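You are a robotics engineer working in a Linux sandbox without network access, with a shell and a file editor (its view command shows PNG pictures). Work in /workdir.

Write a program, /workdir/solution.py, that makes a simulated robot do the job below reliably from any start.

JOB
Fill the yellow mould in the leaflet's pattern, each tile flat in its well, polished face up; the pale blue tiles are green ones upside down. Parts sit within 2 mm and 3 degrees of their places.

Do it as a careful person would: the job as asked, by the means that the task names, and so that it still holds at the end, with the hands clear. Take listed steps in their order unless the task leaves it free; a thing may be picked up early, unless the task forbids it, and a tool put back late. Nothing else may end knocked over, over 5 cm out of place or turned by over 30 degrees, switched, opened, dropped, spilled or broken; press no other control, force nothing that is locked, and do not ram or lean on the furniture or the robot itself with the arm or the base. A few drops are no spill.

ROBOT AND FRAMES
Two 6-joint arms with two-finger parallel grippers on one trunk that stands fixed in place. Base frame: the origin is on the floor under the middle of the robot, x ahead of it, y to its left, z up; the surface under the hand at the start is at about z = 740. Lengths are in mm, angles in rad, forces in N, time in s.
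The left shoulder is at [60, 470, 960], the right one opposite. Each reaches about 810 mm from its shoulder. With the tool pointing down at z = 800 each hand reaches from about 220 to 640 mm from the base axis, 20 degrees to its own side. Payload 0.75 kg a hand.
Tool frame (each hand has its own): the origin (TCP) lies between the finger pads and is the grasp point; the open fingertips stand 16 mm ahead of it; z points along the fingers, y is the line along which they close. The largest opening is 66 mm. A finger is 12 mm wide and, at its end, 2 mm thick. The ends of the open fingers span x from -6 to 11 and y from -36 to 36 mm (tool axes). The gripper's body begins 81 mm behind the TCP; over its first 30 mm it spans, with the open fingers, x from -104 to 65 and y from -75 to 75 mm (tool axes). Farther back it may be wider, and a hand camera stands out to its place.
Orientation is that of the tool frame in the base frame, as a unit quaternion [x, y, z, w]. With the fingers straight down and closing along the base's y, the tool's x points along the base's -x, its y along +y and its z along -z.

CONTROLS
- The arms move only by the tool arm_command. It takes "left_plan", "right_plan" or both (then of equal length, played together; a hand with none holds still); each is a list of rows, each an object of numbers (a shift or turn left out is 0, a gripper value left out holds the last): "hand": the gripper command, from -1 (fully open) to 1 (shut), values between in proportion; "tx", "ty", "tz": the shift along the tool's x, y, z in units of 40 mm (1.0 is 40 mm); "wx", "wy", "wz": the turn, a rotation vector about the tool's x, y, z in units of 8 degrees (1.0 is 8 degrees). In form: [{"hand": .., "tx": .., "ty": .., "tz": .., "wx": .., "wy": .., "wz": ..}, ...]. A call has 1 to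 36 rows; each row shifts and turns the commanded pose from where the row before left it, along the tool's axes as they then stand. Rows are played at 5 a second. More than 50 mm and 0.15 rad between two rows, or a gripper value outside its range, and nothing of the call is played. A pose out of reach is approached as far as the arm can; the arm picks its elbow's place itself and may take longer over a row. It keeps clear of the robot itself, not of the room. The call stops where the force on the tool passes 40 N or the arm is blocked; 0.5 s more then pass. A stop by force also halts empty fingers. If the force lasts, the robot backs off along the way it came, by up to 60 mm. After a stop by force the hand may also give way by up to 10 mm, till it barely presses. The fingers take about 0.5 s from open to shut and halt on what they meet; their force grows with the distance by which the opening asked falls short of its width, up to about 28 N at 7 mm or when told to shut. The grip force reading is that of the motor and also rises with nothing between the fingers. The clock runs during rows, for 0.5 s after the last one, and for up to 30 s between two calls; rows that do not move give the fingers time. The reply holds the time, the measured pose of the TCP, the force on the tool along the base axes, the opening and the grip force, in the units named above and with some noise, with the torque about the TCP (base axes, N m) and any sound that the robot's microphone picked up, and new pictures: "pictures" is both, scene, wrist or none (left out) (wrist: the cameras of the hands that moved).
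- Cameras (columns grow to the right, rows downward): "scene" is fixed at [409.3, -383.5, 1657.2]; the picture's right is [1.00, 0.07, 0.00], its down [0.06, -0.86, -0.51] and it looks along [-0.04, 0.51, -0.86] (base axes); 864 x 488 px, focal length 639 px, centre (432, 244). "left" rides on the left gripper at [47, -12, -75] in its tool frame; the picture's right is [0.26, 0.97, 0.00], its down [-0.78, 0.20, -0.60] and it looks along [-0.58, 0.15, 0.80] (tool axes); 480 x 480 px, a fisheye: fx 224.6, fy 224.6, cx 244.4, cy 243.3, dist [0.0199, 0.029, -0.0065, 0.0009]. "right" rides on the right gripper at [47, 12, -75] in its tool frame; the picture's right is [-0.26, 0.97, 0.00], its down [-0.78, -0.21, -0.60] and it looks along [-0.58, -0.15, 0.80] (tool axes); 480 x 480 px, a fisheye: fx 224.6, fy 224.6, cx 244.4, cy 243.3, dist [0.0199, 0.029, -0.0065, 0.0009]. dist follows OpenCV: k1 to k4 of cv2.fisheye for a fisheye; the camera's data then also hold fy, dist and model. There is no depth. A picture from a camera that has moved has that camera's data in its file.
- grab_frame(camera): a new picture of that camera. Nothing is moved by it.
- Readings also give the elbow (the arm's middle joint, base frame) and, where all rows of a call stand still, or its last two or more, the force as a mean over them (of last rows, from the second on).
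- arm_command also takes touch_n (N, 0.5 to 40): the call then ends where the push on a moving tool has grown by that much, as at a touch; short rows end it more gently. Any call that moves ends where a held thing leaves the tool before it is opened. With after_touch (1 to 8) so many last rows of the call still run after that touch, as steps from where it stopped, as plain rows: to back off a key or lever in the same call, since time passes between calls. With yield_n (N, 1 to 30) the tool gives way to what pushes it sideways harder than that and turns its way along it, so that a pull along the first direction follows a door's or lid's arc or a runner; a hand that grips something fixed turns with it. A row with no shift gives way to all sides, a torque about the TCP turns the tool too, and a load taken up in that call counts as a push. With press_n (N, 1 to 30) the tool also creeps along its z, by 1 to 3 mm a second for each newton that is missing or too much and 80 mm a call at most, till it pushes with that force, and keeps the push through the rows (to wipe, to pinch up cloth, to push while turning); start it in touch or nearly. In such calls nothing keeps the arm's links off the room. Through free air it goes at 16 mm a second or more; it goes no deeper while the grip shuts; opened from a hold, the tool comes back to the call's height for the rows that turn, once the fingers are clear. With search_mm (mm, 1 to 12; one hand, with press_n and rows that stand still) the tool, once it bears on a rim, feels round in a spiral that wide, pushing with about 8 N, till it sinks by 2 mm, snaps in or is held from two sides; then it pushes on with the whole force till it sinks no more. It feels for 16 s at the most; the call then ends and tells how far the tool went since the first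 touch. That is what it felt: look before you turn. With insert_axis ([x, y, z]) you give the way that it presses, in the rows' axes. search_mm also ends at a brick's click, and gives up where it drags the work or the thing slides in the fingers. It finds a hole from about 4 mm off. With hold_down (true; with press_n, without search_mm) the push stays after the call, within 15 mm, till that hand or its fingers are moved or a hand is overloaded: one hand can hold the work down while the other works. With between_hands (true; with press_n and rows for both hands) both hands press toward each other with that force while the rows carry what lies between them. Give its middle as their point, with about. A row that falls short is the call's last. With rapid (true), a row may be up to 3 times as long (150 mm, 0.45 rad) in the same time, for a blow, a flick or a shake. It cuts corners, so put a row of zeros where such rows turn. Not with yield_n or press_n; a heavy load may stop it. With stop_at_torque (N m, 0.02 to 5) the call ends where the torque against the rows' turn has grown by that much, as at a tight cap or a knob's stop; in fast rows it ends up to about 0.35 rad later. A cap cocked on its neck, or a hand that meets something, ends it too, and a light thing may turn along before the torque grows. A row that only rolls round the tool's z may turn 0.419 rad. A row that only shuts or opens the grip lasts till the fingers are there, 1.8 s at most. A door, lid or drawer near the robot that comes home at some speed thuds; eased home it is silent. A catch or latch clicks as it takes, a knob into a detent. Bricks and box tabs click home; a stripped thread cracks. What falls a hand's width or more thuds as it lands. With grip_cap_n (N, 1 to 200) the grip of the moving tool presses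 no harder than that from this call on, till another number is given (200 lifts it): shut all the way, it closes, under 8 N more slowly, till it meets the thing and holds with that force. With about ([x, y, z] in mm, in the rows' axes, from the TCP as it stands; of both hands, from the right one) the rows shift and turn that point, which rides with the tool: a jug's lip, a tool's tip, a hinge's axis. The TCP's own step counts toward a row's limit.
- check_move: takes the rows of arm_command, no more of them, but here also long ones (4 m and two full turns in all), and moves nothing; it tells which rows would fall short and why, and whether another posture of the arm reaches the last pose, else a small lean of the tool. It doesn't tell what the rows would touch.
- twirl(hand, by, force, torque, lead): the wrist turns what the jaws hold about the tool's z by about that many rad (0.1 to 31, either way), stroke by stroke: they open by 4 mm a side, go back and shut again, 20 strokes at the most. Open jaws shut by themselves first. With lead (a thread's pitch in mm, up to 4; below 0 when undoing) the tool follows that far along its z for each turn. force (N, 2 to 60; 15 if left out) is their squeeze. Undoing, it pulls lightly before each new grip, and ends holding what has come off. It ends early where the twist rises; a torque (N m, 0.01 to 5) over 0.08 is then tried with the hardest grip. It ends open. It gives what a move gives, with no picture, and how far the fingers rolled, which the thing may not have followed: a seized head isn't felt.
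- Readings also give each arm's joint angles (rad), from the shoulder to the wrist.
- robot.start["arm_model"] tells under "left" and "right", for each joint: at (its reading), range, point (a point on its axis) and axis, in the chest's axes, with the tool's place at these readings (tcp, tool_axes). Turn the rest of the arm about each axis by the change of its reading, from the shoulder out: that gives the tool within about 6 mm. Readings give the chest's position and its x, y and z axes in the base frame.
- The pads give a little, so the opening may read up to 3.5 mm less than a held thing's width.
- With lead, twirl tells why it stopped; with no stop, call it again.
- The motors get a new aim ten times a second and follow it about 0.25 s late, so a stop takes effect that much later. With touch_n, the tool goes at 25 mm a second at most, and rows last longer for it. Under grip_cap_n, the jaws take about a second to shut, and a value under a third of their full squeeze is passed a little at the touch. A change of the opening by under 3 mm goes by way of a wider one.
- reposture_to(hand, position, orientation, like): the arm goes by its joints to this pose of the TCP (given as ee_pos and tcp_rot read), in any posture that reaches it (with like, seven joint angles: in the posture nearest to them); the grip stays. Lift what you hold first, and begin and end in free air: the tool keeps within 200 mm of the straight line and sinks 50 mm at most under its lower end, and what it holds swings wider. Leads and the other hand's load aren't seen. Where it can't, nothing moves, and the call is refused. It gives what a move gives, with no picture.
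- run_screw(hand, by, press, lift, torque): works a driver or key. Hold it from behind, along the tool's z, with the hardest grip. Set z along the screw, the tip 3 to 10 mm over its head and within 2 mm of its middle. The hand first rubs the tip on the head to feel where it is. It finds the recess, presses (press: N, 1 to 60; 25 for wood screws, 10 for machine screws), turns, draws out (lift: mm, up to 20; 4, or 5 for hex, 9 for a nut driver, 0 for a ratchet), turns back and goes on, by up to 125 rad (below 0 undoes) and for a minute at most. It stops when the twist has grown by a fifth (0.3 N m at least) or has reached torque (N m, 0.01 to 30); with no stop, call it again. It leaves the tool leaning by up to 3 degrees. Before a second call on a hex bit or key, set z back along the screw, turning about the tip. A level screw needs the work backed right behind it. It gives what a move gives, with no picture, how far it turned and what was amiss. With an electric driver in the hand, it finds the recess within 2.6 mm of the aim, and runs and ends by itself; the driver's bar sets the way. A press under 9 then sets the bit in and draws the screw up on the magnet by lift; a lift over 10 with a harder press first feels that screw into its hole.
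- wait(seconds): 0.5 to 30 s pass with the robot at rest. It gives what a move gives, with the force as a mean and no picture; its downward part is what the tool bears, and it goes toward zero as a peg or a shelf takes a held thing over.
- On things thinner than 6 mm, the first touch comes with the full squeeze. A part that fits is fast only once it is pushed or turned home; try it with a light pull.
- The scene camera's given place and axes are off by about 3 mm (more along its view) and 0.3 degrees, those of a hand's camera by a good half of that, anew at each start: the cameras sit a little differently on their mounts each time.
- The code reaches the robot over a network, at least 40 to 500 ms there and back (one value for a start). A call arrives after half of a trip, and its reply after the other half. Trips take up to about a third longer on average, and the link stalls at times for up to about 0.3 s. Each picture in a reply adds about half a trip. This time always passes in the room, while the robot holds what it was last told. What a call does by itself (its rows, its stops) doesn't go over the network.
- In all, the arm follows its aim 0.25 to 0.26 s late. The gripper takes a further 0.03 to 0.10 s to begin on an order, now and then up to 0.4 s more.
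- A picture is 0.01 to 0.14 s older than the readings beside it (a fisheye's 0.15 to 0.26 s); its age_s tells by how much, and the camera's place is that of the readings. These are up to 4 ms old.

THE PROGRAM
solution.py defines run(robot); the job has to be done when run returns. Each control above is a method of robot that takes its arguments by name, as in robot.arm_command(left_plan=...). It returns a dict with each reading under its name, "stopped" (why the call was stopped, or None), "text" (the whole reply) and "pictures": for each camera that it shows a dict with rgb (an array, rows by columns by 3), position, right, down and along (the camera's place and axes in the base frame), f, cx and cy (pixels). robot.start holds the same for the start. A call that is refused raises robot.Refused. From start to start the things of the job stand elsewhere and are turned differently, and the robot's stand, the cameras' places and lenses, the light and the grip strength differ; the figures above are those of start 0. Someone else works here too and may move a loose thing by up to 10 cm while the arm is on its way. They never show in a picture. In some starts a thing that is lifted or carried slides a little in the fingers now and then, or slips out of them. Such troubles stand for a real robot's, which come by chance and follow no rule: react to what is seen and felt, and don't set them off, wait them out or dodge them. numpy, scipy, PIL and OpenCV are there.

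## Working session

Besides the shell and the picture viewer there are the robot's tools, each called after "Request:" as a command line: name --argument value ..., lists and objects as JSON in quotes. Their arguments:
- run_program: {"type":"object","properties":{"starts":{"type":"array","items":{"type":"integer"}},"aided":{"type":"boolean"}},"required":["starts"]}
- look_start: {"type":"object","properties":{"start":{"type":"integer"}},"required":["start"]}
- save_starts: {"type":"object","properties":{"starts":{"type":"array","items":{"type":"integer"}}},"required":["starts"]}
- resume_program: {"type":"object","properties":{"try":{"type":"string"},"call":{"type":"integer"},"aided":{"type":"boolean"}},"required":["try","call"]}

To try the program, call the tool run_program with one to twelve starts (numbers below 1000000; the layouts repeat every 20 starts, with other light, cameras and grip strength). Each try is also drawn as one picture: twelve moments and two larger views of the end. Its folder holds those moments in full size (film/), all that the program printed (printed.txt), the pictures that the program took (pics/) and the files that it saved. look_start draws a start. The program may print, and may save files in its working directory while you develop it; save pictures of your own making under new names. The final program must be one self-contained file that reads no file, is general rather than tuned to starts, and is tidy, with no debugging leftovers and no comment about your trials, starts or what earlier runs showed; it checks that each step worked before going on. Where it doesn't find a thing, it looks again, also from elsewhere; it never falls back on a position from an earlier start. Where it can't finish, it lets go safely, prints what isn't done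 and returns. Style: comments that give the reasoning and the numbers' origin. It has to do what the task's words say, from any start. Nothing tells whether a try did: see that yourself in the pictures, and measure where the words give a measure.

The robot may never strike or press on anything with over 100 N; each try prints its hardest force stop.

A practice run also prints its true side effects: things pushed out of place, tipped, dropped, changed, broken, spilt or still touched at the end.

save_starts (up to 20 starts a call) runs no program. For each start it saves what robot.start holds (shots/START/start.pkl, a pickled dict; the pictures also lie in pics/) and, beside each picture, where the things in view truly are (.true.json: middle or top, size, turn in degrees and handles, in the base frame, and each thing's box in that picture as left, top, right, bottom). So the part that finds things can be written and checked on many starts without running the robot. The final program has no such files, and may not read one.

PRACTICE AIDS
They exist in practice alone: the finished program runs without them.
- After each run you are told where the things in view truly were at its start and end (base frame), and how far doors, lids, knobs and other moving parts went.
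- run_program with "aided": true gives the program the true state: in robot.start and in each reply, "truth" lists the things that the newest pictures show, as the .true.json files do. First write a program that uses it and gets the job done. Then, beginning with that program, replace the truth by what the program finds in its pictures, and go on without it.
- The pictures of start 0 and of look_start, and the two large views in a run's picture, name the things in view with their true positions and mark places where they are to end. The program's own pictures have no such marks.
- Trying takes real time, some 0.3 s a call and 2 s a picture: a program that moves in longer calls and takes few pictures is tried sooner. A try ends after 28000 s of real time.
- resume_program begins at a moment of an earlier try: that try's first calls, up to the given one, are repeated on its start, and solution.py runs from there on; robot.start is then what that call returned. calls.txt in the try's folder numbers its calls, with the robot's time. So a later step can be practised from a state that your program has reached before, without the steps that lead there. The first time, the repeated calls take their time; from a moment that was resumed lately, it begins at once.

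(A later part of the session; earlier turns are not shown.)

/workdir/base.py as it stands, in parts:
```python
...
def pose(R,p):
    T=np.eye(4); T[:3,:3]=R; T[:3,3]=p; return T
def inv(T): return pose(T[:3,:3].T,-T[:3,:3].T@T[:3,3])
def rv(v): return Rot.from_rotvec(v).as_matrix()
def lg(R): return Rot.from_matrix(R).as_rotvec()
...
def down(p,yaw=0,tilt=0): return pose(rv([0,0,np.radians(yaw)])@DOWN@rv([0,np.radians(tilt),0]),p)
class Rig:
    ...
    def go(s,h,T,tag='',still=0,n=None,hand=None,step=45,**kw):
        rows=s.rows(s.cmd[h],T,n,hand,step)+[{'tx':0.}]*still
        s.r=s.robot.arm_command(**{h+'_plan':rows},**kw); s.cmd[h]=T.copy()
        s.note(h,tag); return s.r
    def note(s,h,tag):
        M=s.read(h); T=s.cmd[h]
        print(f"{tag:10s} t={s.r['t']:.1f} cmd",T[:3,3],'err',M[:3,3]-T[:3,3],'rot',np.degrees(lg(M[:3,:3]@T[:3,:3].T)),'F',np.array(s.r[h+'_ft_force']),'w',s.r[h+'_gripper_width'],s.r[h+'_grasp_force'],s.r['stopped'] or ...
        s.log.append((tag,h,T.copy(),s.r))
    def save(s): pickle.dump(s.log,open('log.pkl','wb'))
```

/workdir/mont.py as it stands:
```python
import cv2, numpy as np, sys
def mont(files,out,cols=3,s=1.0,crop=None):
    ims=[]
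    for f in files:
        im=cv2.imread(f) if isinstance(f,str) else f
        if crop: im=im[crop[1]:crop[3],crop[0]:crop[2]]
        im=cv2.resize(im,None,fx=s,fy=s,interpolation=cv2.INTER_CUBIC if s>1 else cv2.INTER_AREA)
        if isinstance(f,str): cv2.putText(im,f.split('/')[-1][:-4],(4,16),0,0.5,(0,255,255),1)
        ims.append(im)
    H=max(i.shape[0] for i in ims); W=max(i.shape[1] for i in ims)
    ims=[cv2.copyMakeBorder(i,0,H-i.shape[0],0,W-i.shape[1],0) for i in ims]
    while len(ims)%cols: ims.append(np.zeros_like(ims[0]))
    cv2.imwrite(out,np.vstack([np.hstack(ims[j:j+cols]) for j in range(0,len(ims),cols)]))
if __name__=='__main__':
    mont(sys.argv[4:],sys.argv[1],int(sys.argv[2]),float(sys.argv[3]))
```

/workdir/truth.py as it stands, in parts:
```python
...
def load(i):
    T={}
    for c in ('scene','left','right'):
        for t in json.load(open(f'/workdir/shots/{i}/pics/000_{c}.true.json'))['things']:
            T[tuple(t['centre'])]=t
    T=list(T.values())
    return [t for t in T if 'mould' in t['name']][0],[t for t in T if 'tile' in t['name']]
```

View /workdir/v/a.png

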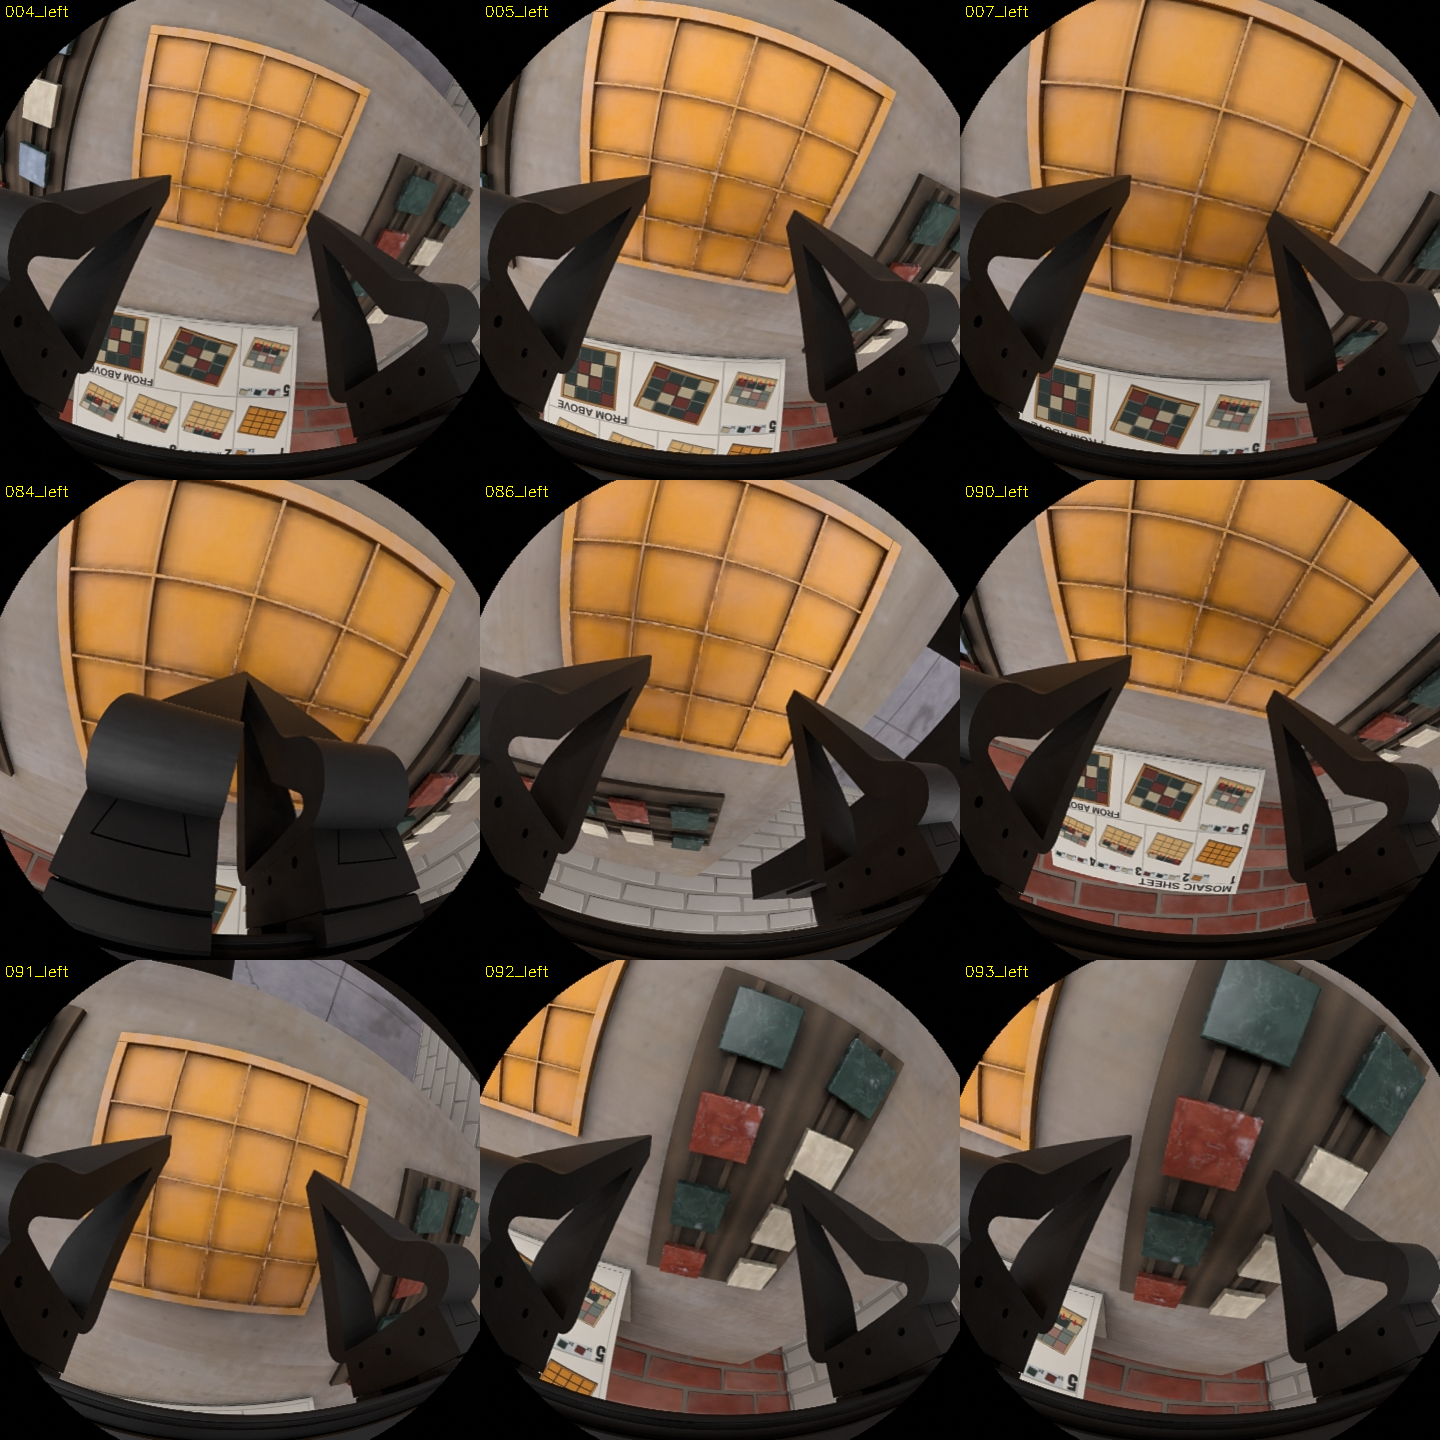

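View /workdir/v/b.png

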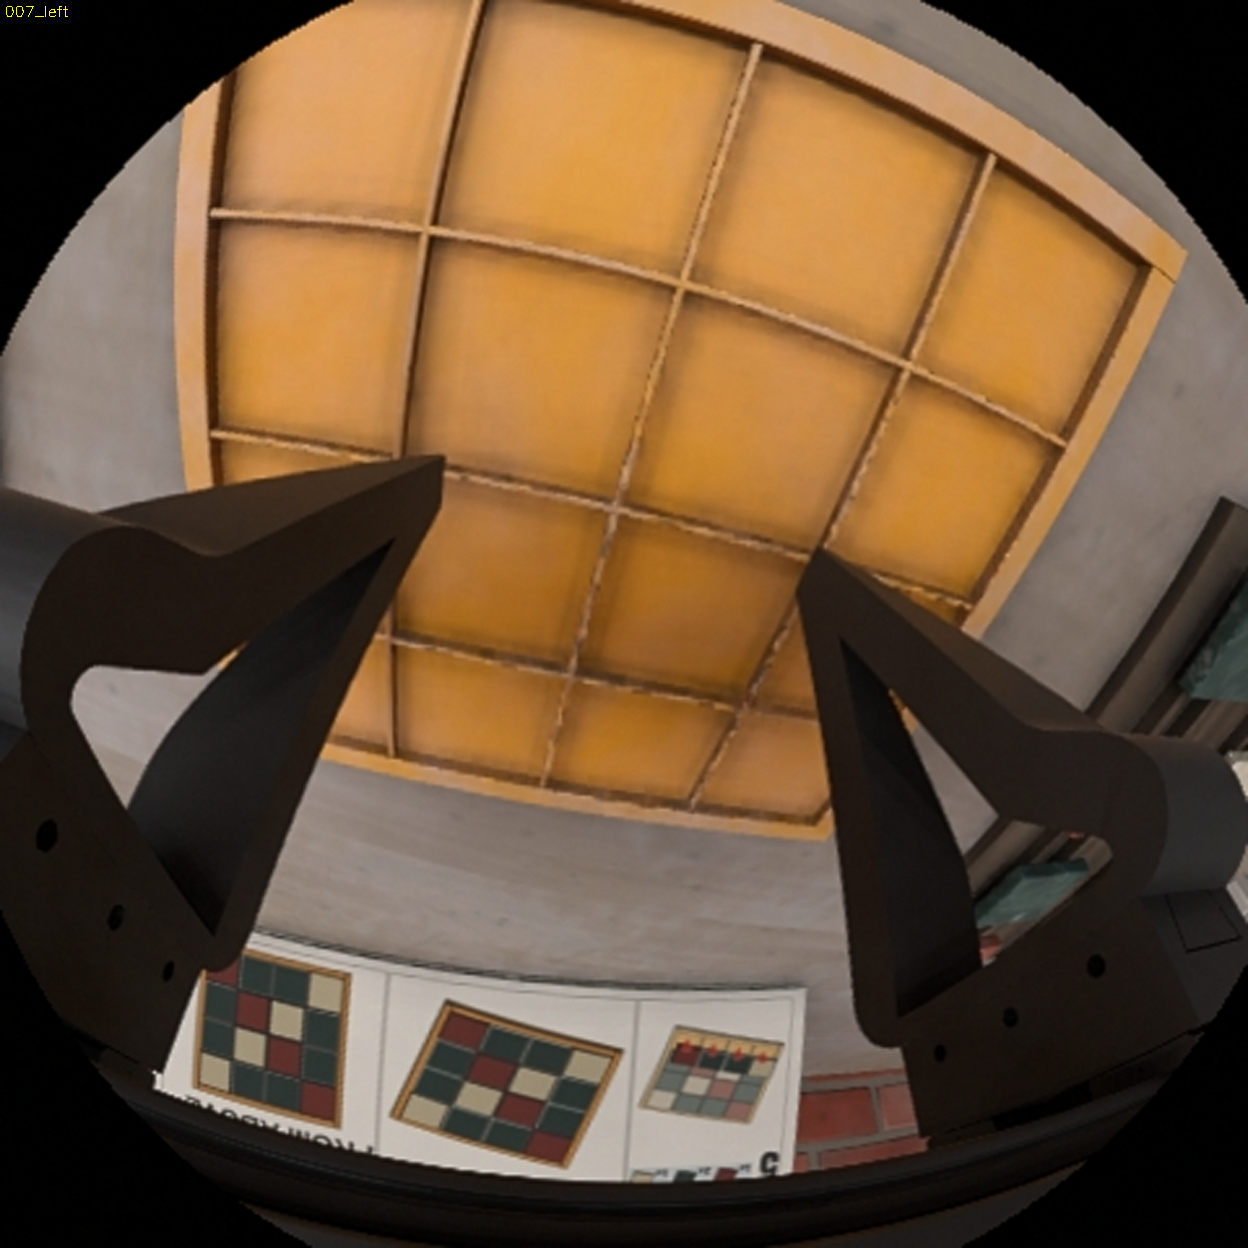

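```bash
cd /workdir; cat > vis0.py <<'E'
import numpy as np, cv2, json
from base import *
from scipy.optimize import least_squares
class Pic:
    def __init__(s,d):
        s.rgb=d['rgb'].astype(np.float32); s.f=d['f']; s.fy=d.get('fy',d['f']); s.c=np.array([d['cx'],d['cy']]); s.k=d.get('dist'); s.fish=d.get('model')=='fisheye'
        R=np.array([d['right'],d['down'],d['along']],float).T; u,_,vt=np.linalg.svd(R); s.T=pose(u@vt,d['position'])
    def px(s,P):
        P=np.asarray(P,float)
        if not s.fish: return P[...,:2]/P[...,2:]*s.f+s.c
        r=np.hypot(P[...,0],P[...,1])+1e-9; th=np.arctan2(r,P[...,2]); t2=th*th; k=s.k
        d=th*(1+t2*(k[0]+t2*(k[1]+t2*(k[2]+t2*k[3]))))
        return P[...,:2]*(d/r)[...,None]*[s.f,s.fy]+s.c
    def ray(s,uv):
        m=(np.asarray(uv,float)-s.c)/[s.f,s.fy]
        if not s.fish:
            v=np.concatenate([m,np.ones_like(m[...,:1])],-1); return v/np.linalg.norm(v,axis=-1,keepdims=True)
        d=np.linalg.norm(m,axis=-1)+1e-9; th=d.copy(); k=s.k
        for _ in range(12):
            t2=th*th; th=d/(1+t2*(k[0]+t2*(k[1]+t2*(k[2]+t2*k[3]))))
        return np.concatenate([m*(np.sin(th)/d)[...,None],np.cos(th)[...,None]],-1)
    def at(s,uv,img=None):
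        img=s.rgb if img is None else img
        uv=uv.astype(np.float32); sh=uv.shape[:-1]; u=uv.reshape(sh[0],-1,2)
        return cv2.remap(img,u[...,0],u[...,1],cv2.INTER_LINEAR).reshape(sh+img.shape[2:])
def ap(T,P): return np.asarray(P,float)@T[:3,:3].T+T[:3,3]
def loadpic(f):
    d=json.load(open(f[:-4]+'.json')); d['rgb']=cv2.imread(f)[...,::-1].copy(); return Pic(d)
def nudge(T,x): return T@pose(rv(x[:3]),x[3:6])
def rect(p,T,half,z=0,res=4):
    g=np.arange(-half,half,1/res)+0.5/res; X,Y=np.meshgrid(g,-g); P=np.stack([X,Y,np.full_like(X,z)],-1)
    return p.at(p.px(ap(T,P)))
E
cat > t1.py <<'E'
from vis0 import *
import pickle
from mont import mont
P='runs/003_start0/pics/'
M=pose(rv([0,0,np.radians(7)]),[412,215,740])
ims=[]
for n in ('004','005','007','086','090','091'):
    p=loadpic(P+n+'_left.png'); T=inv(p.T)@M
    im=rect(p,T,130,8,2)[...,::-1].astype(np.uint8).copy()
    cv2.rectangle(im,(40,40),(480,480),(255,0,0),1); ims.append(im)
mont(ims,'v/a.png',3)
E
python3 t1.py
```

```text
(no output)
```

View /workdir/v/a.png

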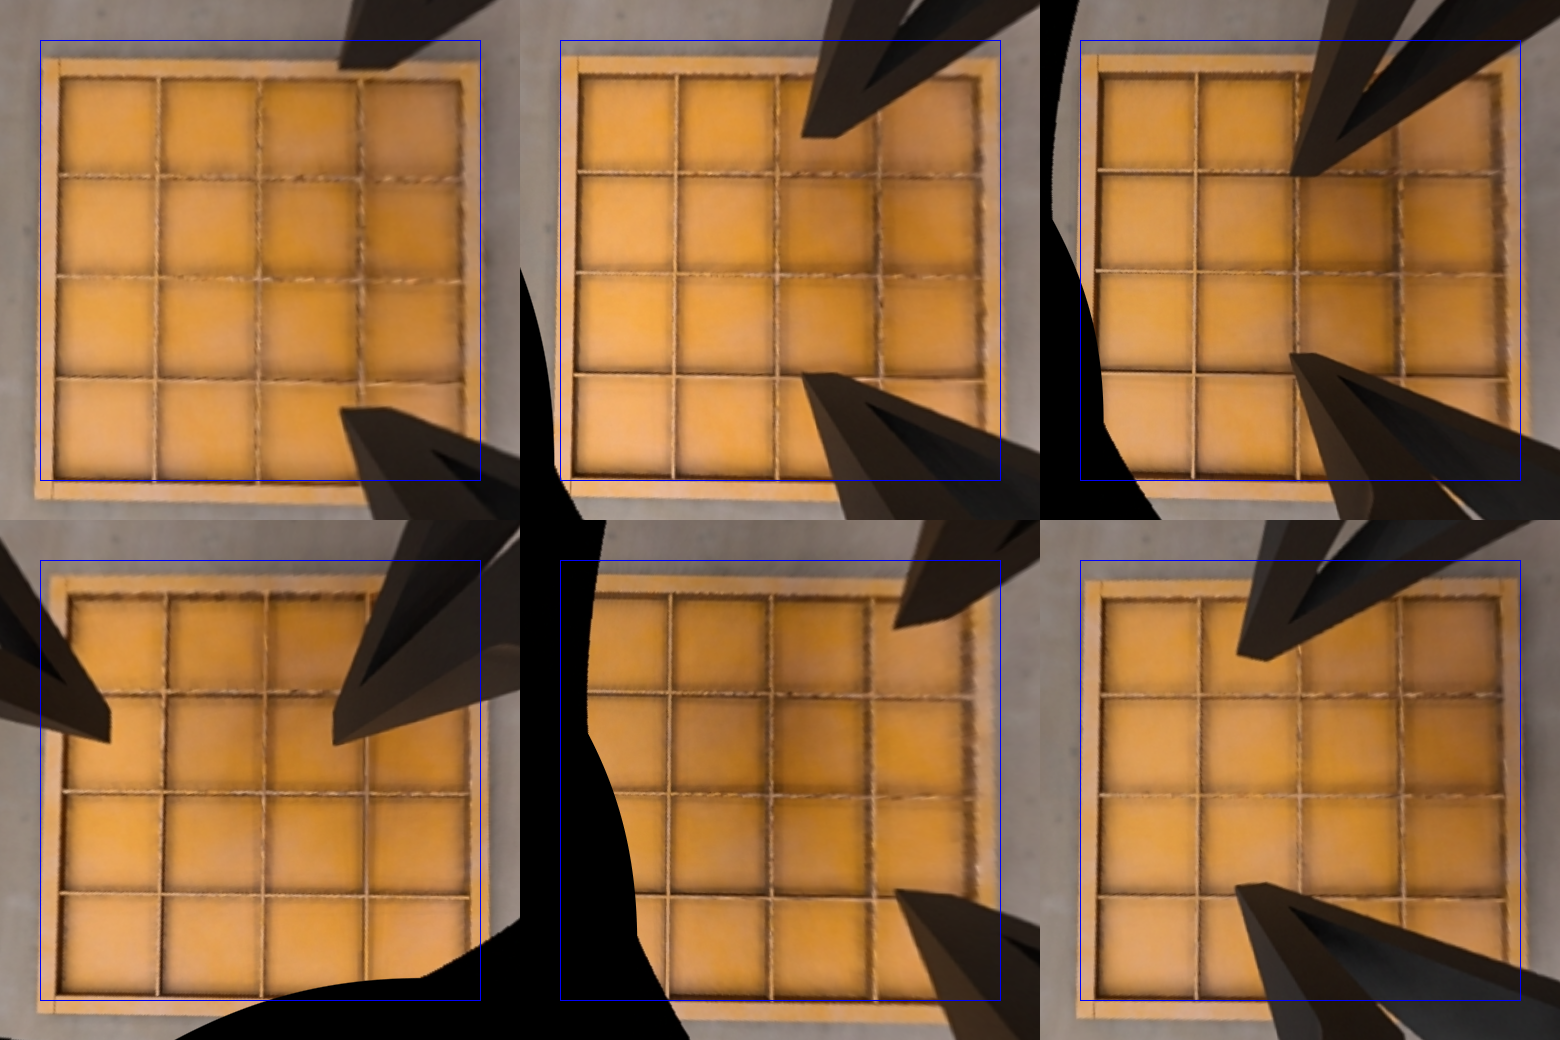

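```bash
cd /workdir; cat > t2.py <<'E'
from vis0 import *
import pickle
from mont import mont
from scipy.ndimage import gaussian_filter1d
P='runs/003_start0/pics/'
M=pose(rv([0,0,np.radians(7)]),[412,215,740])
def model(g,cam):
    half,pitch,zr,inner,ztop=g
    X=[];D=[];K=[];N=[]
    for k in range(4):
        R=rv([0,0,k*np.pi/2]); c=R.T@cam
        for s in np.arange(-104,105,4.):
            X.append(R@[half,s,ztop if c[0]<110 else 0]); D.append(R[:,1]); N.append(R[:,0]); K.append(0)
        if c[0]<85:
          for s in np.arange(-98,99,4.):
            X.append(R@[inner,s,ztop]); D.append(R[:,1]); N.append(R[:,0]); K.append(2)
        if k<2:
            for j in (-1,0,1):
                for s in np.arange(-96,97,4.):
                    if abs((s+25.5)%51-25.5)>4: X.append(R@[j*pitch,s,zr]); D.append(R[:,1]); N.append(R[:,0]); K.append(1)
    return map(np.array,(X,D,N,K))
def meas(p,T,g,W,cam):
    X,D,N,K=model(g,cam)
    uv=p.px(ap(T,X)); t=p.px(ap(T,X+D))-uv; n=np.stack([t[:,1],-t[:,0]],1); n/=np.linalg.norm(n,axis=1,keepdims=True)
    n*=np.sign(((p.px(ap(T,X+N))-uv)*n).sum(1))[:,None]
    s=np.arange(-W-4,W+4.01,0.5)
    pr=np.mean([p.at(uv[:,None]+n[:,None]*s[None,:,None]+t[:,None]*a) for a in (-1.5,-0.75,0,0.75,1.5)],0)
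    lum=pr.mean(2); o=(pr[...,0]-pr[...,2])
    r0=-gaussian_filter1d(o,2,order=1,axis=1)*2; r1=-gaussian_filter1d(lum,2,order=2,axis=1)*8; r2=gaussian_filter1d(lum,2,order=1,axis=1)*2
    r=np.where(K[:,None]==0,r0,np.where(K[:,None]==1,r1,r2))[:,7:-7]; s=s[7:-7]
    i=r[:,1:-1].argmax(1)+1; a=np.arange(len(i)); y0,y1,y2=r[a,i-1],r[a,i],r[a,i+1]
    d=s[i]+0.25*(y0-y2)/np.minimum(y0-2*y1+y2,-1e-6)
    ok=(y1>3)&(y1>=y0)&(y1>=y2)&(lum.min(1)>50)
    return uv+n*d[:,None],n,ok,K
g=np.array([110,51,6,101.5,8.])
data=[]
for nme in ('004','005','007','030','054','078','086','088','090','091'):
    p=loadpic(P+nme+'_left.png'); T=inv(p.T)@M@pose(np.eye(3),[0,-9,0])
    for W in (14,8,4,2,2):
        cam=inv(T)[:3,3]
        q,n,ok,K=meas(p,T,g,W,cam); X=next(iter(model(g,cam)))
        f=lambda x:((p.px(ap(nudge(T,x),X))-q)*n).sum(1)[ok]
        r=least_squares(f,np.zeros(6),loss='soft_l1',f_scale=0.3,x_scale=[.01]*3+[1]*3); T=nudge(T,r.x)
    Tc=M@inv(T); print(nme,ok.sum(),np.median(abs(r.fun)),'cam true-read',Tc[:3,3]-p.T[:3,3],np.degrees(lg(Tc[:3,:3]@p.T[:3,:3].T)))
    data.append((p,T,q,n,ok,K,cam))
def F(x):
    gg=np.r_[110,x[:3],8]; o=[]
    for i,(p,T,q,n,ok,K,cam) in enumerate(data):
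        X=next(iter(model(gg,cam))); o.append(((p.px(ap(nudge(T,x[3+6*i:9+6*i]),X))-q)*n).sum(1)[ok])
    return np.concatenate(o)
r=least_squares(F,np.r_[g[1:4],np.zeros(6*len(data))],loss='soft_l1',f_scale=0.3,x_scale='jac',max_nfev=8); print(r.x[:3],np.median(abs(r.fun)))
p,T=data[2][:2]; T=nudge(T,r.x[15:21])
a=rect(p,T@pose(np.eye(3),[-50,-50,0]),65,r.x[1],10)[...,::-1].astype(np.uint8).copy()
cv2.imwrite('v/a.png',a)
E
time python3 t2.py
```

```text
004 582 0.1604981406256991 cam true-read [ 1.76  3.49 -1.53] [1.34 0.56 0.74]
005 468 0.27930716835217617 cam true-read [ 2.33  2.81 -1.23] [1.48 0.63 0.64]
007 387 0.24804217450224816 cam true-read [ 2.31  2.69 -1.62] [1.52 0.7  0.6 ]
030 382 0.2607819476617854 cam true-read [ 2.23  2.95 -1.44] [1.53 0.69 0.6 ]
054 380 0.24155454709174962 cam true-read [ 2.28  2.86 -1.46] [1.52 0.68 0.6 ]
078 377 0.2765245244588577 cam true-read [ 2.26  2.79 -1.6 ] [1.54 0.68 0.6 ]
086 404 0.2582783141765722 cam true-read [ 0.29  2.38 -2.79] [1.45 0.94 0.6 ]
088 399 0.1993316067796809 cam true-read [ 2.91  0.56 -0.37] [1.27 0.56 0.58]
090 394 0.33534049320246373 cam true-read [ 3.52  3.71 -1.72] [1.38 0.01 0.8 ]
091 437 0.2690466847133347 cam true-read [ 2.23  2.34 -0.85] [1.8  1.01 0.21]
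[ 51.08   7.37 101.19] 0.1259374013841259
real	0m14.377s
user	0m13.402s
sys	0m1.697s
```

View /workdir/v/a.png

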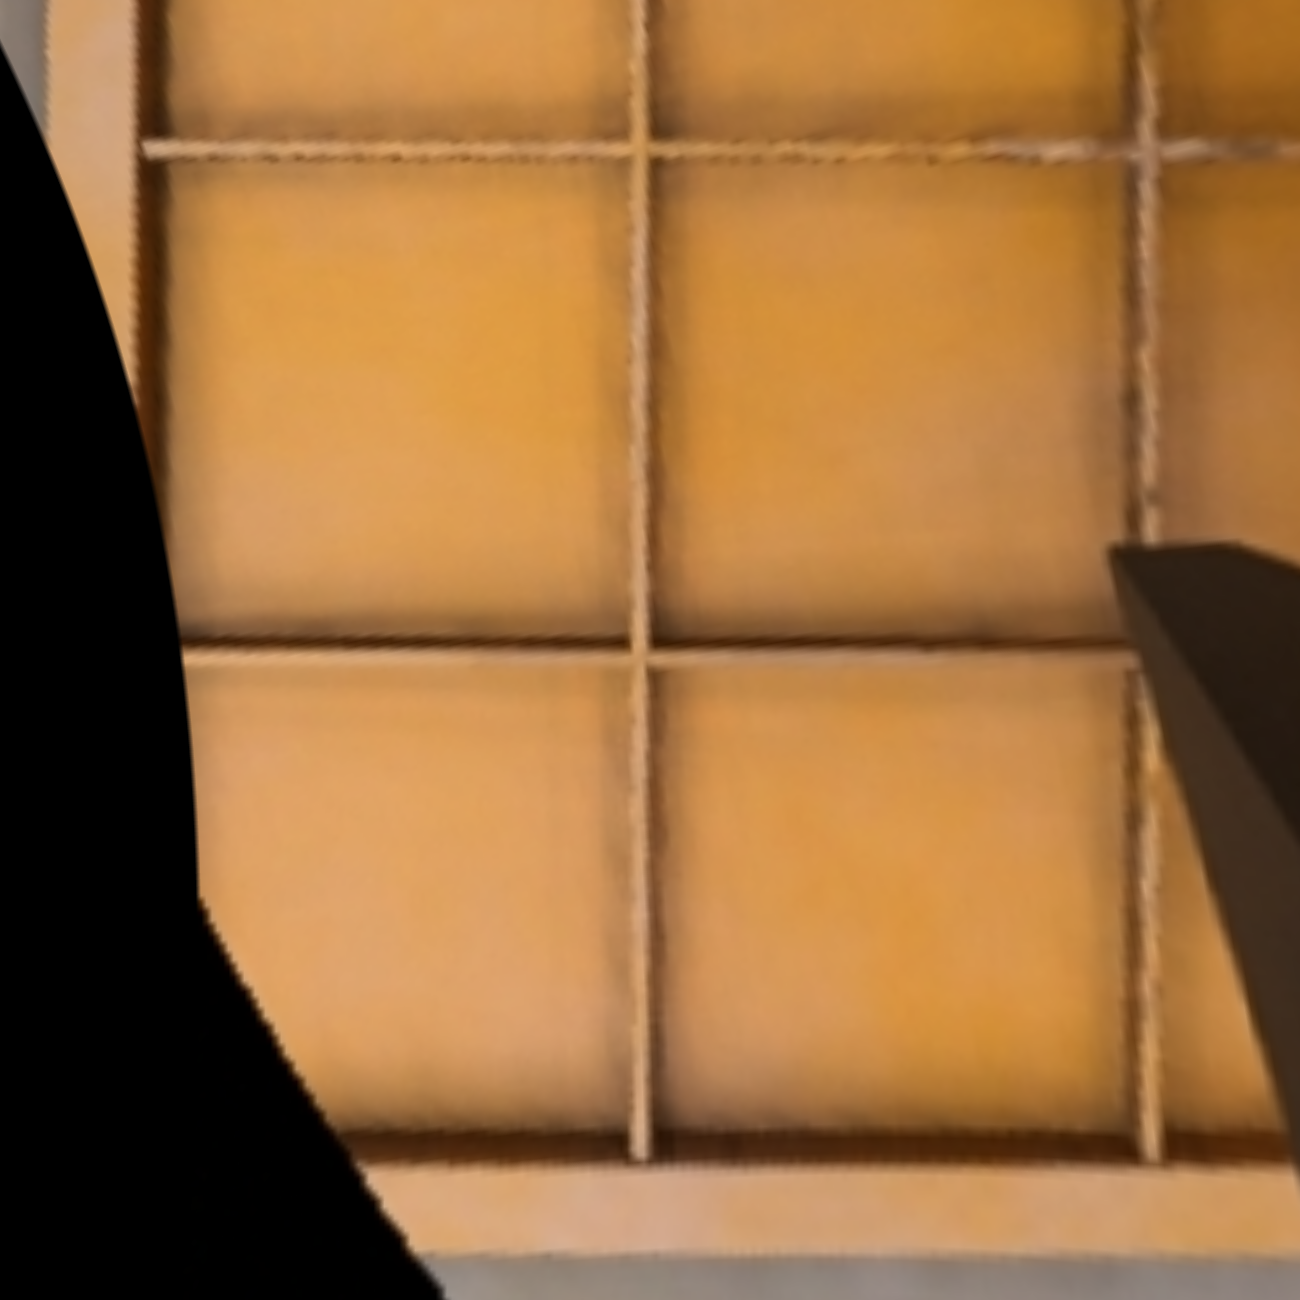

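```bash
cd /workdir; cat > kin0.py <<'E'
from base import *
J=[0,1,3,4,5,6]
class Kin:
    def __init__(s,start,h):
        m=start['arm_model'][h]; s.q0=np.array(m['at'])[J]; s.rng=np.array(m['range'])[J]
        s.pt=np.array(m['point'])[J]+[0,0,960.]; s.ax=np.array(m['axis'])[J]; s.ax/=np.linalg.norm(s.ax,axis=1,keepdims=True)
        u,_,vt=np.linalg.svd(np.array(m['tool_axes']).T); s.T0=pose(u@vt,np.array(m['tcp'])+[0,0,960.])
    def fk(s,q):
        T=np.eye(4); A=[];P=[]
        for a,p,d in zip(s.ax,s.pt,q-s.q0):
            A.append(T[:3,:3]@a); P.append(T[:3,:3]@p+T[:3,3]); R=rv(a*d); T=T@pose(R,p-R@p)
        T=T@s.T0; A=np.array(A); return T,np.vstack([np.cross(A,T[:3,3]-np.array(P)).T,A.T])
    def ik(s,T,q):
        for _ in range(30):
            M,Jc=s.fk(q); e=np.r_[T[:3,3]-M[:3,3],lg(T[:3,:3]@M[:3,:3].T)]
            d=np.linalg.solve(Jc,e); q=q+d*min(1,0.3/(abs(d).max()+1e-12))
            if abs(d).max()<1e-7: break
        return q
E
cat > t3.py <<'E'
from kin0 import *
import sys
st=pickle.load(open('shots/0/start.pkl','rb')); k=Kin(st,'left')
L=pickle.load(open('runs/003_start0/log.pkl','rb'))
np.set_printoptions(precision=1,formatter={'float':lambda x:'%6.1f'%x})
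q00=None
for tag,h,T,r in L[3:]:
    q=np.array(r['left_joint angles'])[J]; qc=k.ik(T,q); M=k.fk(q)[0]
    if tag=='low': q00=q
    print(f'{tag:6s}','cmd-q',(qc-q)*1e3,'q',(q-(q00 if q00 is not None else q))*1e3,'fk-read',M[:3,3]-r['left_ee_pos'])
print(k.fk(q00)[1])
E
python3 t3.py | awk 'NR<=26 || NR>44'
```

```text
hi     cmd-q [  -2.6    8.1   -0.3   -4.5    7.3    5.5] q [   0.0    0.0    0.0    0.0    0.0    0.0] fk-read [  -0.5   -0.1   -0.7]
mid    cmd-q [  -2.6    5.8    6.8   -4.4    3.5    8.3] q [   0.0    0.0    0.0    0.0    0.0    0.0] fk-read [  -0.2   -0.2    0.2]
low    cmd-q [  -2.6    1.9   12.5   -4.3   -0.3    8.2] q [   0.0    0.0    0.0    0.0    0.0    0.0] fk-read [   0.0   -0.0    0.0]
step0  cmd-q [  -4.0    3.9    7.8   -4.3    1.5    6.8] q [   0.0    0.0    1.0    0.0    0.0    0.0] fk-read [  -0.2    0.1    0.0]
step0  cmd-q [  -5.4    5.8    4.0   -4.3    3.2    5.4] q [   0.0    0.0    1.0    0.0    0.0    0.0] fk-read [  -0.2   -0.0    0.1]
step0  cmd-q [  -6.8    5.8    0.3   -4.3    5.0    4.0] q [   0.0    2.0    1.0    0.0    0.0    0.0] fk-read [  -0.1    0.2   -0.0]
step0  cmd-q [  -6.2    4.8   -3.4   -4.4    2.8    2.6] q [  -2.0    5.0    1.0    0.0    4.0    0.0] fk-read [   0.0    0.5   -0.2]
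step0  cmd-q [  -7.6    6.7   -6.2   -4.4   -0.4    1.2] q [  -2.0    5.0    0.0    0.0    9.0    0.0] fk-read [  -0.2    0.4   -0.1]
step0  cmd-q [  -6.2    4.8   -2.4   -4.4   -0.2    2.6] q [  -2.0    5.0    0.0    0.0    7.0    0.0] fk-read [  -0.0    0.4    0.1]
step0  cmd-q [  -4.8    2.8    1.3   -4.3   -2.0    4.0] q [  -2.0    5.0    0.0    0.0    7.0    0.0] fk-read [  -0.2    0.5    0.1]
step0  cmd-q [  -3.4    0.8    5.0   -4.3   -1.8    5.4] q [  -2.0    5.0    0.0    0.0    5.0    0.0] fk-read [  -0.1    0.3    0.2]
step0  cmd-q [  -2.0   -1.1    7.8   -6.3   -2.5    5.8] q [  -2.0    5.0    1.0    2.0    4.0    1.0] fk-read [  -0.4    0.1    0.3]
step0  cmd-q [  -0.6   -3.1   11.5   -6.3   -2.3    7.2] q [  -2.0    5.0    1.0    2.0    2.0    1.0] fk-read [   0.4   -0.2    0.4]
step0  cmd-q [   0.8   -5.0    8.2   -6.3   -2.1    4.6] q [  -2.0    5.0    8.0    2.0    0.0    5.0] fk-read [   0.2   -0.1    0.4]
step0  cmd-q [   2.2   -7.0    9.9   -6.3   -2.8    6.0] q [  -2.0    5.0   10.0    2.0   -1.0    5.0] fk-read [  -0.2    0.3   -0.1]
step0  cmd-q [   3.7   -8.9   10.5   -6.3   -2.5    5.5] q [  -2.0    5.0   13.0    2.0   -3.0    7.0] fk-read [   0.0    0.3    0.1]
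step0  cmd-q [   5.1  -10.8    8.2   -6.3   -2.3    6.9] q [  -2.0    5.0   19.0    2.0   -5.0    7.0] fk-read [   0.1    0.2   -0.1]
step0  cmd-q [   4.5  -12.8    8.9   -6.3   -2.0    5.3] q [   0.0    5.0   22.0    2.0   -7.0   10.0] fk-read [  -0.0   -0.6   -0.0]
step0  cmd-q [   3.1  -10.8    5.2   -6.3   -0.3    3.9] q [   0.0    5.0   22.0    2.0   -7.0   10.0] fk-read [   0.1   -0.6   -0.0]
step0  cmd-q [   1.7   -8.9   -0.5   -6.3    1.5    2.5] q [   0.0    5.0   24.0    2.0   -7.0   10.0] fk-read [  -0.4   -0.2   -0.6]
step0  cmd-q [   0.2   -7.0   -4.1   -6.3    1.2    1.0] q [   0.0    5.0   24.0    2.0   -5.0   10.0] fk-read [  -0.5   -0.1   -0.7]
step0  cmd-q [  -1.2   -5.0   -5.8   -6.3   -1.1   -0.4] q [   0.0    5.0   22.0    2.0   -1.0   10.0] fk-read [  -0.2   -0.4    0.1]
step0  cmd-q [  -2.6   -3.1   -9.5   -6.3    0.7   -1.8] q [   0.0    5.0   22.0    2.0   -1.0   10.0] fk-read [  -0.4   -0.2   -0.1]
pic    cmd-q [  -2.6   -3.1   -7.5   -6.3    0.7   -1.8] q [   0.0    5.0   20.0    2.0   -1.0   10.0] fk-read [  -0.0   -0.5    0.1]
step1  cmd-q [  -4.5   -4.5   -4.7   -6.3   -0.6   -1.7] q [   0.0    5.0   20.0    2.0   -1.0    8.0] fk-read [  -0.2   -0.3   -0.2]
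step1  cmd-q [  -6.4   -6.0   -2.0   -6.3   -1.9   -2.6] q [   0.0    5.0   20.0    2.0   -1.0    7.0] fk-read [  -0.3   -0.2   -0.3]
pic    cmd-q [  -4.6   -1.1    5.5   -6.3   -2.3   -3.8] q [   2.0    3.0    7.0    2.0    2.0   12.0] fk-read [  -0.5    0.1    0.3]
step2  cmd-q [  -4.6   -3.3    5.1   -6.3    0.2   -3.8] q [   2.0    3.0    7.0    2.0    2.0   12.0] fk-read [  -0.5   -0.0    0.3]
step2  cmd-q [  -4.6   -5.4    4.8   -6.3    0.7   -3.8] q [   2.0    3.0    7.0    2.0    4.0   12.0] fk-read [  -0.5   -0.1    0.3]
step2  cmd-q [  -4.6   -7.6    4.5   -6.3    0.2   -3.8] q [   2.0    3.0    7.0    2.0    7.0   12.0] fk-read [  -0.3   -0.4    0.2]
step2  cmd-q [  -4.6   -9.8    4.1   -6.3    0.8   -3.8] q [   2.0    3.0    7.0    2.0    9.0   12.0] fk-read [  -0.5   -0.3    0.1]
step2  cmd-q [  -4.6  -11.9    3.7   -6.4    3.3   -3.8] q [   2.0    3.0    7.0    2.0    9.0   12.0] fk-read [  -0.5   -0.4    0.1]
step2  cmd-q [  -4.6   -9.8    4.1   -6.3    0.8   -3.8] q [   2.0    3.0    7.0    2.0    9.0   12.0] fk-read [  -0.5   -0.4   -0.0]
step2  cmd-q [  -4.6   -7.6    4.5   -6.3   -1.8   -3.8] q [   2.0    3.0    7.0    2.0    9.0   12.0] fk-read [  -0.4   -0.4   -0.0]
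step2  cmd-q [  -4.6   -5.4    4.8   -6.3   -2.3   -3.8] q [   2.0    3.0    7.0    2.0    7.0   12.0] fk-read [  -0.4   -0.4   -0.0]
step2  cmd-q [  -2.6   -3.3    5.1   -6.3   -2.8   -3.8] q [   0.0    3.0    7.0    2.0    5.0   12.0] fk-read [   0.1    0.1   -0.0]
step2  cmd-q [  -2.6   -1.1    4.5   -6.3   -2.3   -3.8] q [   0.0    3.0    8.0    2.0    2.0   12.0] fk-read [  -0.0    0.5   -0.2]
step2  cmd-q [  -2.6    1.1    4.8   -6.3   -2.8   -1.8] q [   0.0    3.0    8.0    2.0    0.0   10.0] fk-read [   0.1    0.2   -0.1]
step2  cmd-q [  -2.6    3.3    5.1   -6.3   -4.3   -1.8] q [   0.0    3.0    8.0    2.0   -1.0   10.0] fk-read [   0.1    0.4   -0.1]
step2  cmd-q [  -2.6    5.5    5.4   -6.3   -4.8   -1.8] q [   0.0    3.0    8.0    2.0   -3.0   10.0] fk-read [  -0.0    0.1   -0.1]
step2  cmd-q [  -2.6    7.7    5.7   -6.3   -3.3   -1.8] q [   0.0    3.0    8.0    2.0   -7.0   10.0] fk-read [   0.1   -0.0    0.1]
step2  cmd-q [  -2.6    5.9    6.0   -6.3   -2.8   -1.8] q [   0.0    7.0    8.0    2.0  -10.0   10.0] fk-read [  -0.0    0.5   -0.1]
step2  cmd-q [  -2.6    3.7    5.7   -6.3   -0.3   -1.8] q [   0.0    7.0    8.0    2.0  -10.0   10.0] fk-read [   0.1    0.5    0.0]
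step2  cmd-q [  -2.6    1.5    5.4   -6.3    0.2   -1.8] q [   0.0    7.0    8.0    2.0   -8.0   10.0] fk-read [  -0.1    0.4    0.1]
step2  cmd-q [  -2.6   -0.7    5.1   -6.3   -0.3   -1.8] q [   0.0    7.0    8.0    2.0   -5.0   10.0] fk-read [   0.3    0.0    0.0]
step2  cmd-q [  -2.6   -2.9    4.8   -6.3    0.2   -1.8] q [   0.0    7.0    8.0    2.0   -3.0   10.0] fk-read [   0.2   -0.0    0.0]
step2  cmd-q [  -2.6   -5.1    4.5   -6.3    0.7   -1.8] q [   0.0    7.0    8.0    2.0   -1.0   10.0] fk-read [   0.1    0.1    0.0]
pic    cmd-q [  -2.6   -5.1    4.5   -6.3    0.7   -1.8] q [   0.0    7.0    8.0    2.0   -1.0   10.0] fk-read [   0.1    0.0    0.0]
grip   cmd-q [  -2.6   -5.1    4.5   -6.3    0.7   -1.8] q [   0.0    7.0    8.0    2.0   -1.0   10.0] fk-read [   0.2    0.3    0.1]
grip   cmd-q [  -2.6   -5.1    4.5   -8.3    0.7    7.2] q [   0.0    7.0    8.0    4.0   -1.0    1.0] fk-read [   0.1    0.2    0.1]
grip   cmd-q [  -2.6   -5.1    4.5   -8.3    0.7    7.2] q [   0.0    7.0    8.0    4.0   -1.0    1.0] fk-read [   0.1    0.2    0.1]
grip   cmd-q [  -2.6   -5.1    4.5   -9.3    0.7    7.2] q [   0.0    7.0    8.0    5.0   -1.0    1.0] fk-read [   0.2    0.1    0.1]
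mid    cmd-q [  -2.6  -21.2    1.8   -9.4   -8.5    7.3] q [   0.0  -59.0  -11.0    5.0  112.0    1.0] fk-read [  -0.3   -0.2   -0.6]
y97    cmd-q [  -2.5  -12.5    2.3   -6.4   -0.9    8.2] q [   0.0  -68.0  -11.0    2.0  103.0 1571.0] fk-read [  -0.5   -0.3   -0.6]
y-83   cmd-q [  -0.3  -10.1    1.6   -3.8    0.6   -4.4] q [  -2.0  -70.0  -11.0   -2.0  103.0 -1557.0] fk-read [   0.4    0.5   -0.3]
t-25   cmd-q [   4.7   -1.3    4.8   -9.3   -1.5   11.4] q [ 152.0 -180.0  244.0 -625.0 -230.0  647.0] fk-read [   0.1   -0.0    0.4]
t25    cmd-q [  -7.4    6.1   -3.3   -2.9    0.6    1.8] q [-115.0  127.0 -320.0  259.0  566.0 -203.0] fk-read [   0.0   -0.1    0.3]
rack   cmd-q [  -2.2  -13.5    0.8  -22.8    1.0   17.0] q [-601.0 -262.0  188.0   18.0  100.0 -452.0] fk-read [   0.1    0.2    0.2]
rack   cmd-q [  -2.2    6.6    0.1  -23.7    2.6   19.0] q [-601.0 -162.0  233.0   19.0  -66.0 -454.0] fk-read [   0.4    0.3   -0.2]
[[-259.5 -132.8 -316.8  -89.2 -159.9    0.0]
 [-343.1  100.1  238.8 -119.1  119.7    0.1]
 [  -0.0 -430.2 -229.1    0.5   -2.8   -0.0]
 [   0.0    0.6    0.6   -0.6    0.6   -0.0]
 [   0.0    0.8    0.8    0.5    0.8    0.0]
 [  -1.0    0.0   -0.0    0.7   -0.0    1.0]]
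```

```bash
cd /workdir; cat > e2.py <<'E'
def run(robot):
    g=Rig(robot); h='left'; k=Kin(robot.start,h); g.cmd[h]=k.T0.copy(); t0=time.time()
    print(robot.check_move(left_plan=[{'tz':1.},{'ty':-20.}]))
    T=down([450,190,790],7)
    g.go(h,T,'low',still=2,pictures='wrist')
    q=k.ik(T,k.q0)
    def goq(q,tag,**kw): return g.go(h,k.fk(q)[0],tag,**kw)
    for j,st,n in ((4,.001,8),(3,.003,8),(5,.003,7),(1,.0015,10),(0,.001,10)):
        for d in [1]*n+[-1]*(2*n)+[n]:
            q[j]+=d*st; goq(q,f'j{j}')
    print('real',time.time()-t0)
    for rep in range(6):
        dq=np.array([.015,-.04,-.02,.04,.03,.03])
        goq(q+dq,'up'); goq(q,'rep',n=4,still=1)
    for rep in range(5):
        dq=np.array([.012,.016,.016,.03,.008,.02])
        goq(q+dq*np.array([1,-2,-1,1,2,1])*(-1)**rep*np.array([1,(-1)**rep,(-1)**rep,1,1,1]),'up')
        rows=[]; A=g.cmd[h]
        for i in range(14):
            B=k.fk(q+dq*(-1)**i*(1-i/13))[0]; rows+=g.rows(A,B,1); A=B
        g.r=robot.arm_command(left_plan=rows); g.cmd[h]=A; g.note(h,'dither')
    print('real',time.time()-t0)
    g.go(h,down([450,190,850],7),'up')
    g.go(h,down([433,460,850],16),'rack')
    g.go(h,down([433,460,800],16),'rack',still=2,pictures='wrist')
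    print('real',time.time()-t0)
    g.save()
E
cat base.py <(tail -n +2 kin0.py) e2.py > solution.py
```

```text
(no output)
```

Request:
run_program --starts '[0]' --aided true

```text
start 0: the program ran to its end; ended at 144 s after 161 calls; force stops 0; side effects: none; picture: runs/004_start0/film.png
truly, at the start (base frame, mm): sample mould middle [412.0, 215.0, 744.0], turned 7.0 degrees; red mosaic tile middle [588.0, 491.0, 760.0], turned -76.0 degrees; green mosaic tile middle [355.0, 435.0, 760.0], turned -75.0 degrees; green mosaic tile middle [493.0, -27.0, 760.0], turned -99.0 degrees; cream mosaic tile middle [491.0, 558.0, 760.0], turned -79.0 degrees; green mosaic tile middle [335.0, 522.0, 760.0], turned -82.0 degrees; red mosaic tile middle [572.0, -41.0, 760.0], turned -94.0 degrees; cream mosaic tile middle [413.0, 539.0, 760.0], turned -76.0 degrees; green mosaic tile middle [510.0, 472.0, 760.0], turned -75.0 degrees; green mosaic tile middle [322.0, -93.0, 760.0], turned -97.0 degrees; cream mosaic tile middle [414.0, -16.0, 760.0], turned -96.0 degrees; red mosaic tile middle [433.0, 454.0, 760.0], turned -74.0 degrees; green mosaic tile middle [401.0, -103.0, 760.0], turned -100.0 degrees; cream mosaic tile middle [569.0, 576.0, 760.0], turned -78.0 degrees; green mosaic tile middle [334.0, -6.0, 760.0], turned -96.0 degrees; green mosaic tile middle [481.0, -114.0, 760.0], turned -97.0 degrees
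truly, at the end (base frame, mm): sample mould middle [412.0, 215.0, 744.0], turned 7.0 degrees; red mosaic tile middle [588.0, 491.0, 760.0], turned -76.0 degrees; green mosaic tile middle [355.0, 435.0, 760.0], turned -75.0 degrees; green mosaic tile middle [493.0, -27.0, 760.0], turned -99.0 degrees; cream mosaic tile middle [491.0, 558.0, 760.0], turned -79.0 degrees; green mosaic tile middle [335.0, 522.0, 760.0], turned -82.0 degrees; red mosaic tile middle [572.0, -41.0, 760.0], turned -94.0 degrees; cream mosaic tile middle [413.0, 539.0, 760.0], turned -76.0 degrees; green mosaic tile middle [510.0, 472.0, 760.0], turned -75.0 degrees; green mosaic tile middle [322.0, -93.0, 760.0], turned -97.0 degrees; cream mosaic tile middle [414.0, -16.0, 760.0], turned -96.0 degrees; red mosaic tile middle [433.0, 454.0, 760.0], turned -74.0 degrees; green mosaic tile middle [401.0, -103.0, 760.0], turned -100.0 degrees; cream mosaic tile middle [569.0, 576.0, 760.0], turned -78.0 degrees; green mosaic tile middle [334.0, -6.0, 760.0], turned -96.0 degrees; green mosaic tile middle [481.0, -114.0, 760.0], turned -97.0 degrees
  1.47 -0.03] F [-0.3  0.4 -6.1] w 66.0 0.0 
rep        t=111.6 cmd [450. 190. 790.] err [-0.2 -5.6  6.2] rot [-0.77 -0.51 -0.12] F [ 1.4 -1.2  3.2] w 66.0 0.1 
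up         t=112.4 cmd [447.87 174.24 814.5 ] err [ -3.47   6.46 -10.6 ] rot [ 0.68  1.13 -0.03] F [ 0.6  0.2 -5. ] w 66.0 0.2 
rep        t=114.0 cmd [450. 190. 790.] err [-0.2 -4.8  4.6] rot [-0.79 -0.16 -0.  ] F [-1.2 -1.1  3. ] w 66.0 0.1 
up         t=114.7 cmd [447.87 174.24 814.5 ] err [ -2.77   6.76 -11.4 ] rot [ 0.65  1.47 -0.03] F [ 0.   1.2 -5.5] w 66.0 0.0 
rep        t=116.3 cmd [450. 190. 790.] err [ 0.2 -5.1  4.8] rot [-0.9  -0.28 -0.12] F [ 0.7 -1.8  4.2] w 66.0 0.2 
up         t=117.1 cmd [447.87 174.24 814.5 ] err [ -4.47   5.16 -11.2 ] rot [ 0.89  1.38 -0.03] F [ 0.7  0.  -5.1] w 66.0 0.1 
rep        t=118.7 cmd [450. 190. 790.] err [-0.6 -6.4  6. ] rot [-0.89 -0.4  -0.12] F [ 0.7 -1.8  3.7] w 66.0 0.1 
up         t=119.5 cmd [449.91 176.7  809.58] err [ -4.11   5.   -11.48] rot [ 0.8   1.56 -0.03] F [ 0.   1.  -5.4] w 66.0 0.1 
dither     t=122.8 cmd [450. 190. 790.] err [-1.9 -1.6  1.9] rot [-0.26  0.44 -0.23] F [-7.5  4.7  2.4] w 66.0 0.0 
up         t=123.6 cmd [467.74 190.59 809.88] err [ -8.14  -0.59 -12.18] rot [0.58 2.08 0.14] F [-1.  -0.6 -5.6] w 66.0 0.1 
dither     t=127.0 cmd [450. 190. 790.] err [ 0.2 -1.3  0.4] rot [-0.46  0.09  0.11] F [ 3.8 -2.8 -0.5] w 66.0 0.0 
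up         t=127.7 cmd [449.91 176.7  809.58] err [ -4.11   6.7  -11.38] rot [ 0.69  1.55 -0.15] F [-0.2  0.4 -5.9] w 66.0 0.0 
dither     t=131.1 cmd [450. 190. 790.] err [-1.2 -1.1  0.1] rot [-0.47  0.2  -0.12] F [-4.4  2.3  1.1] w 66.0 0.0 
up         t=131.8 cmd [467.74 190.59 809.88] err [ -7.94   0.61 -11.38] rot [0.48 1.96 0.02] F [-0.7 -1.4 -6.4] w 66.0 0.0 
dither     t=135.2 cmd [450. 190. 790.] err [-0.2  0.3  0.8] rot [-0.47  0.2  -0.12] F [-5.4  4.4  2.3] w 66.0 0.1 
up         t=136.0 cmd [449.91 176.7  809.58] err [ -3.91   6.   -13.08] rot [ 0.7   1.43 -0.5 ] F [-0.6  1.9 -4.8] w 66.0 0.0 
dither     t=139.3 cmd [450. 190. 790.] err [ 0.1 -3.2 -0.6] rot [-0.46  0.09 -0.35] F [ 3.2 -2.5  0.4] w 66.0 0.0 
real 171.76817774772644
up         t=140.3 cmd [450. 190. 850.] err [ -5.    1.  -12.6] rot [ 0.49  1.41 -0.46] F [-1.3  0.1 -5.9] w 66.0 0.1 
rack       t=142.2 cmd [433. 460. 850.] err [ 1.   0.9 -6.6] rot [-1.04  0.78 -0.02] F [10.8 -0.4 -4. ] w 66.0 0.0 
rack       t=143.6 cmd [433. 460. 800.] err [2.7 0.3 0.6] rot [-1.12 -0.27  0.21] F [1.2 0.  3.5] w 66.0 0.1 
real 178.36329317092896
```

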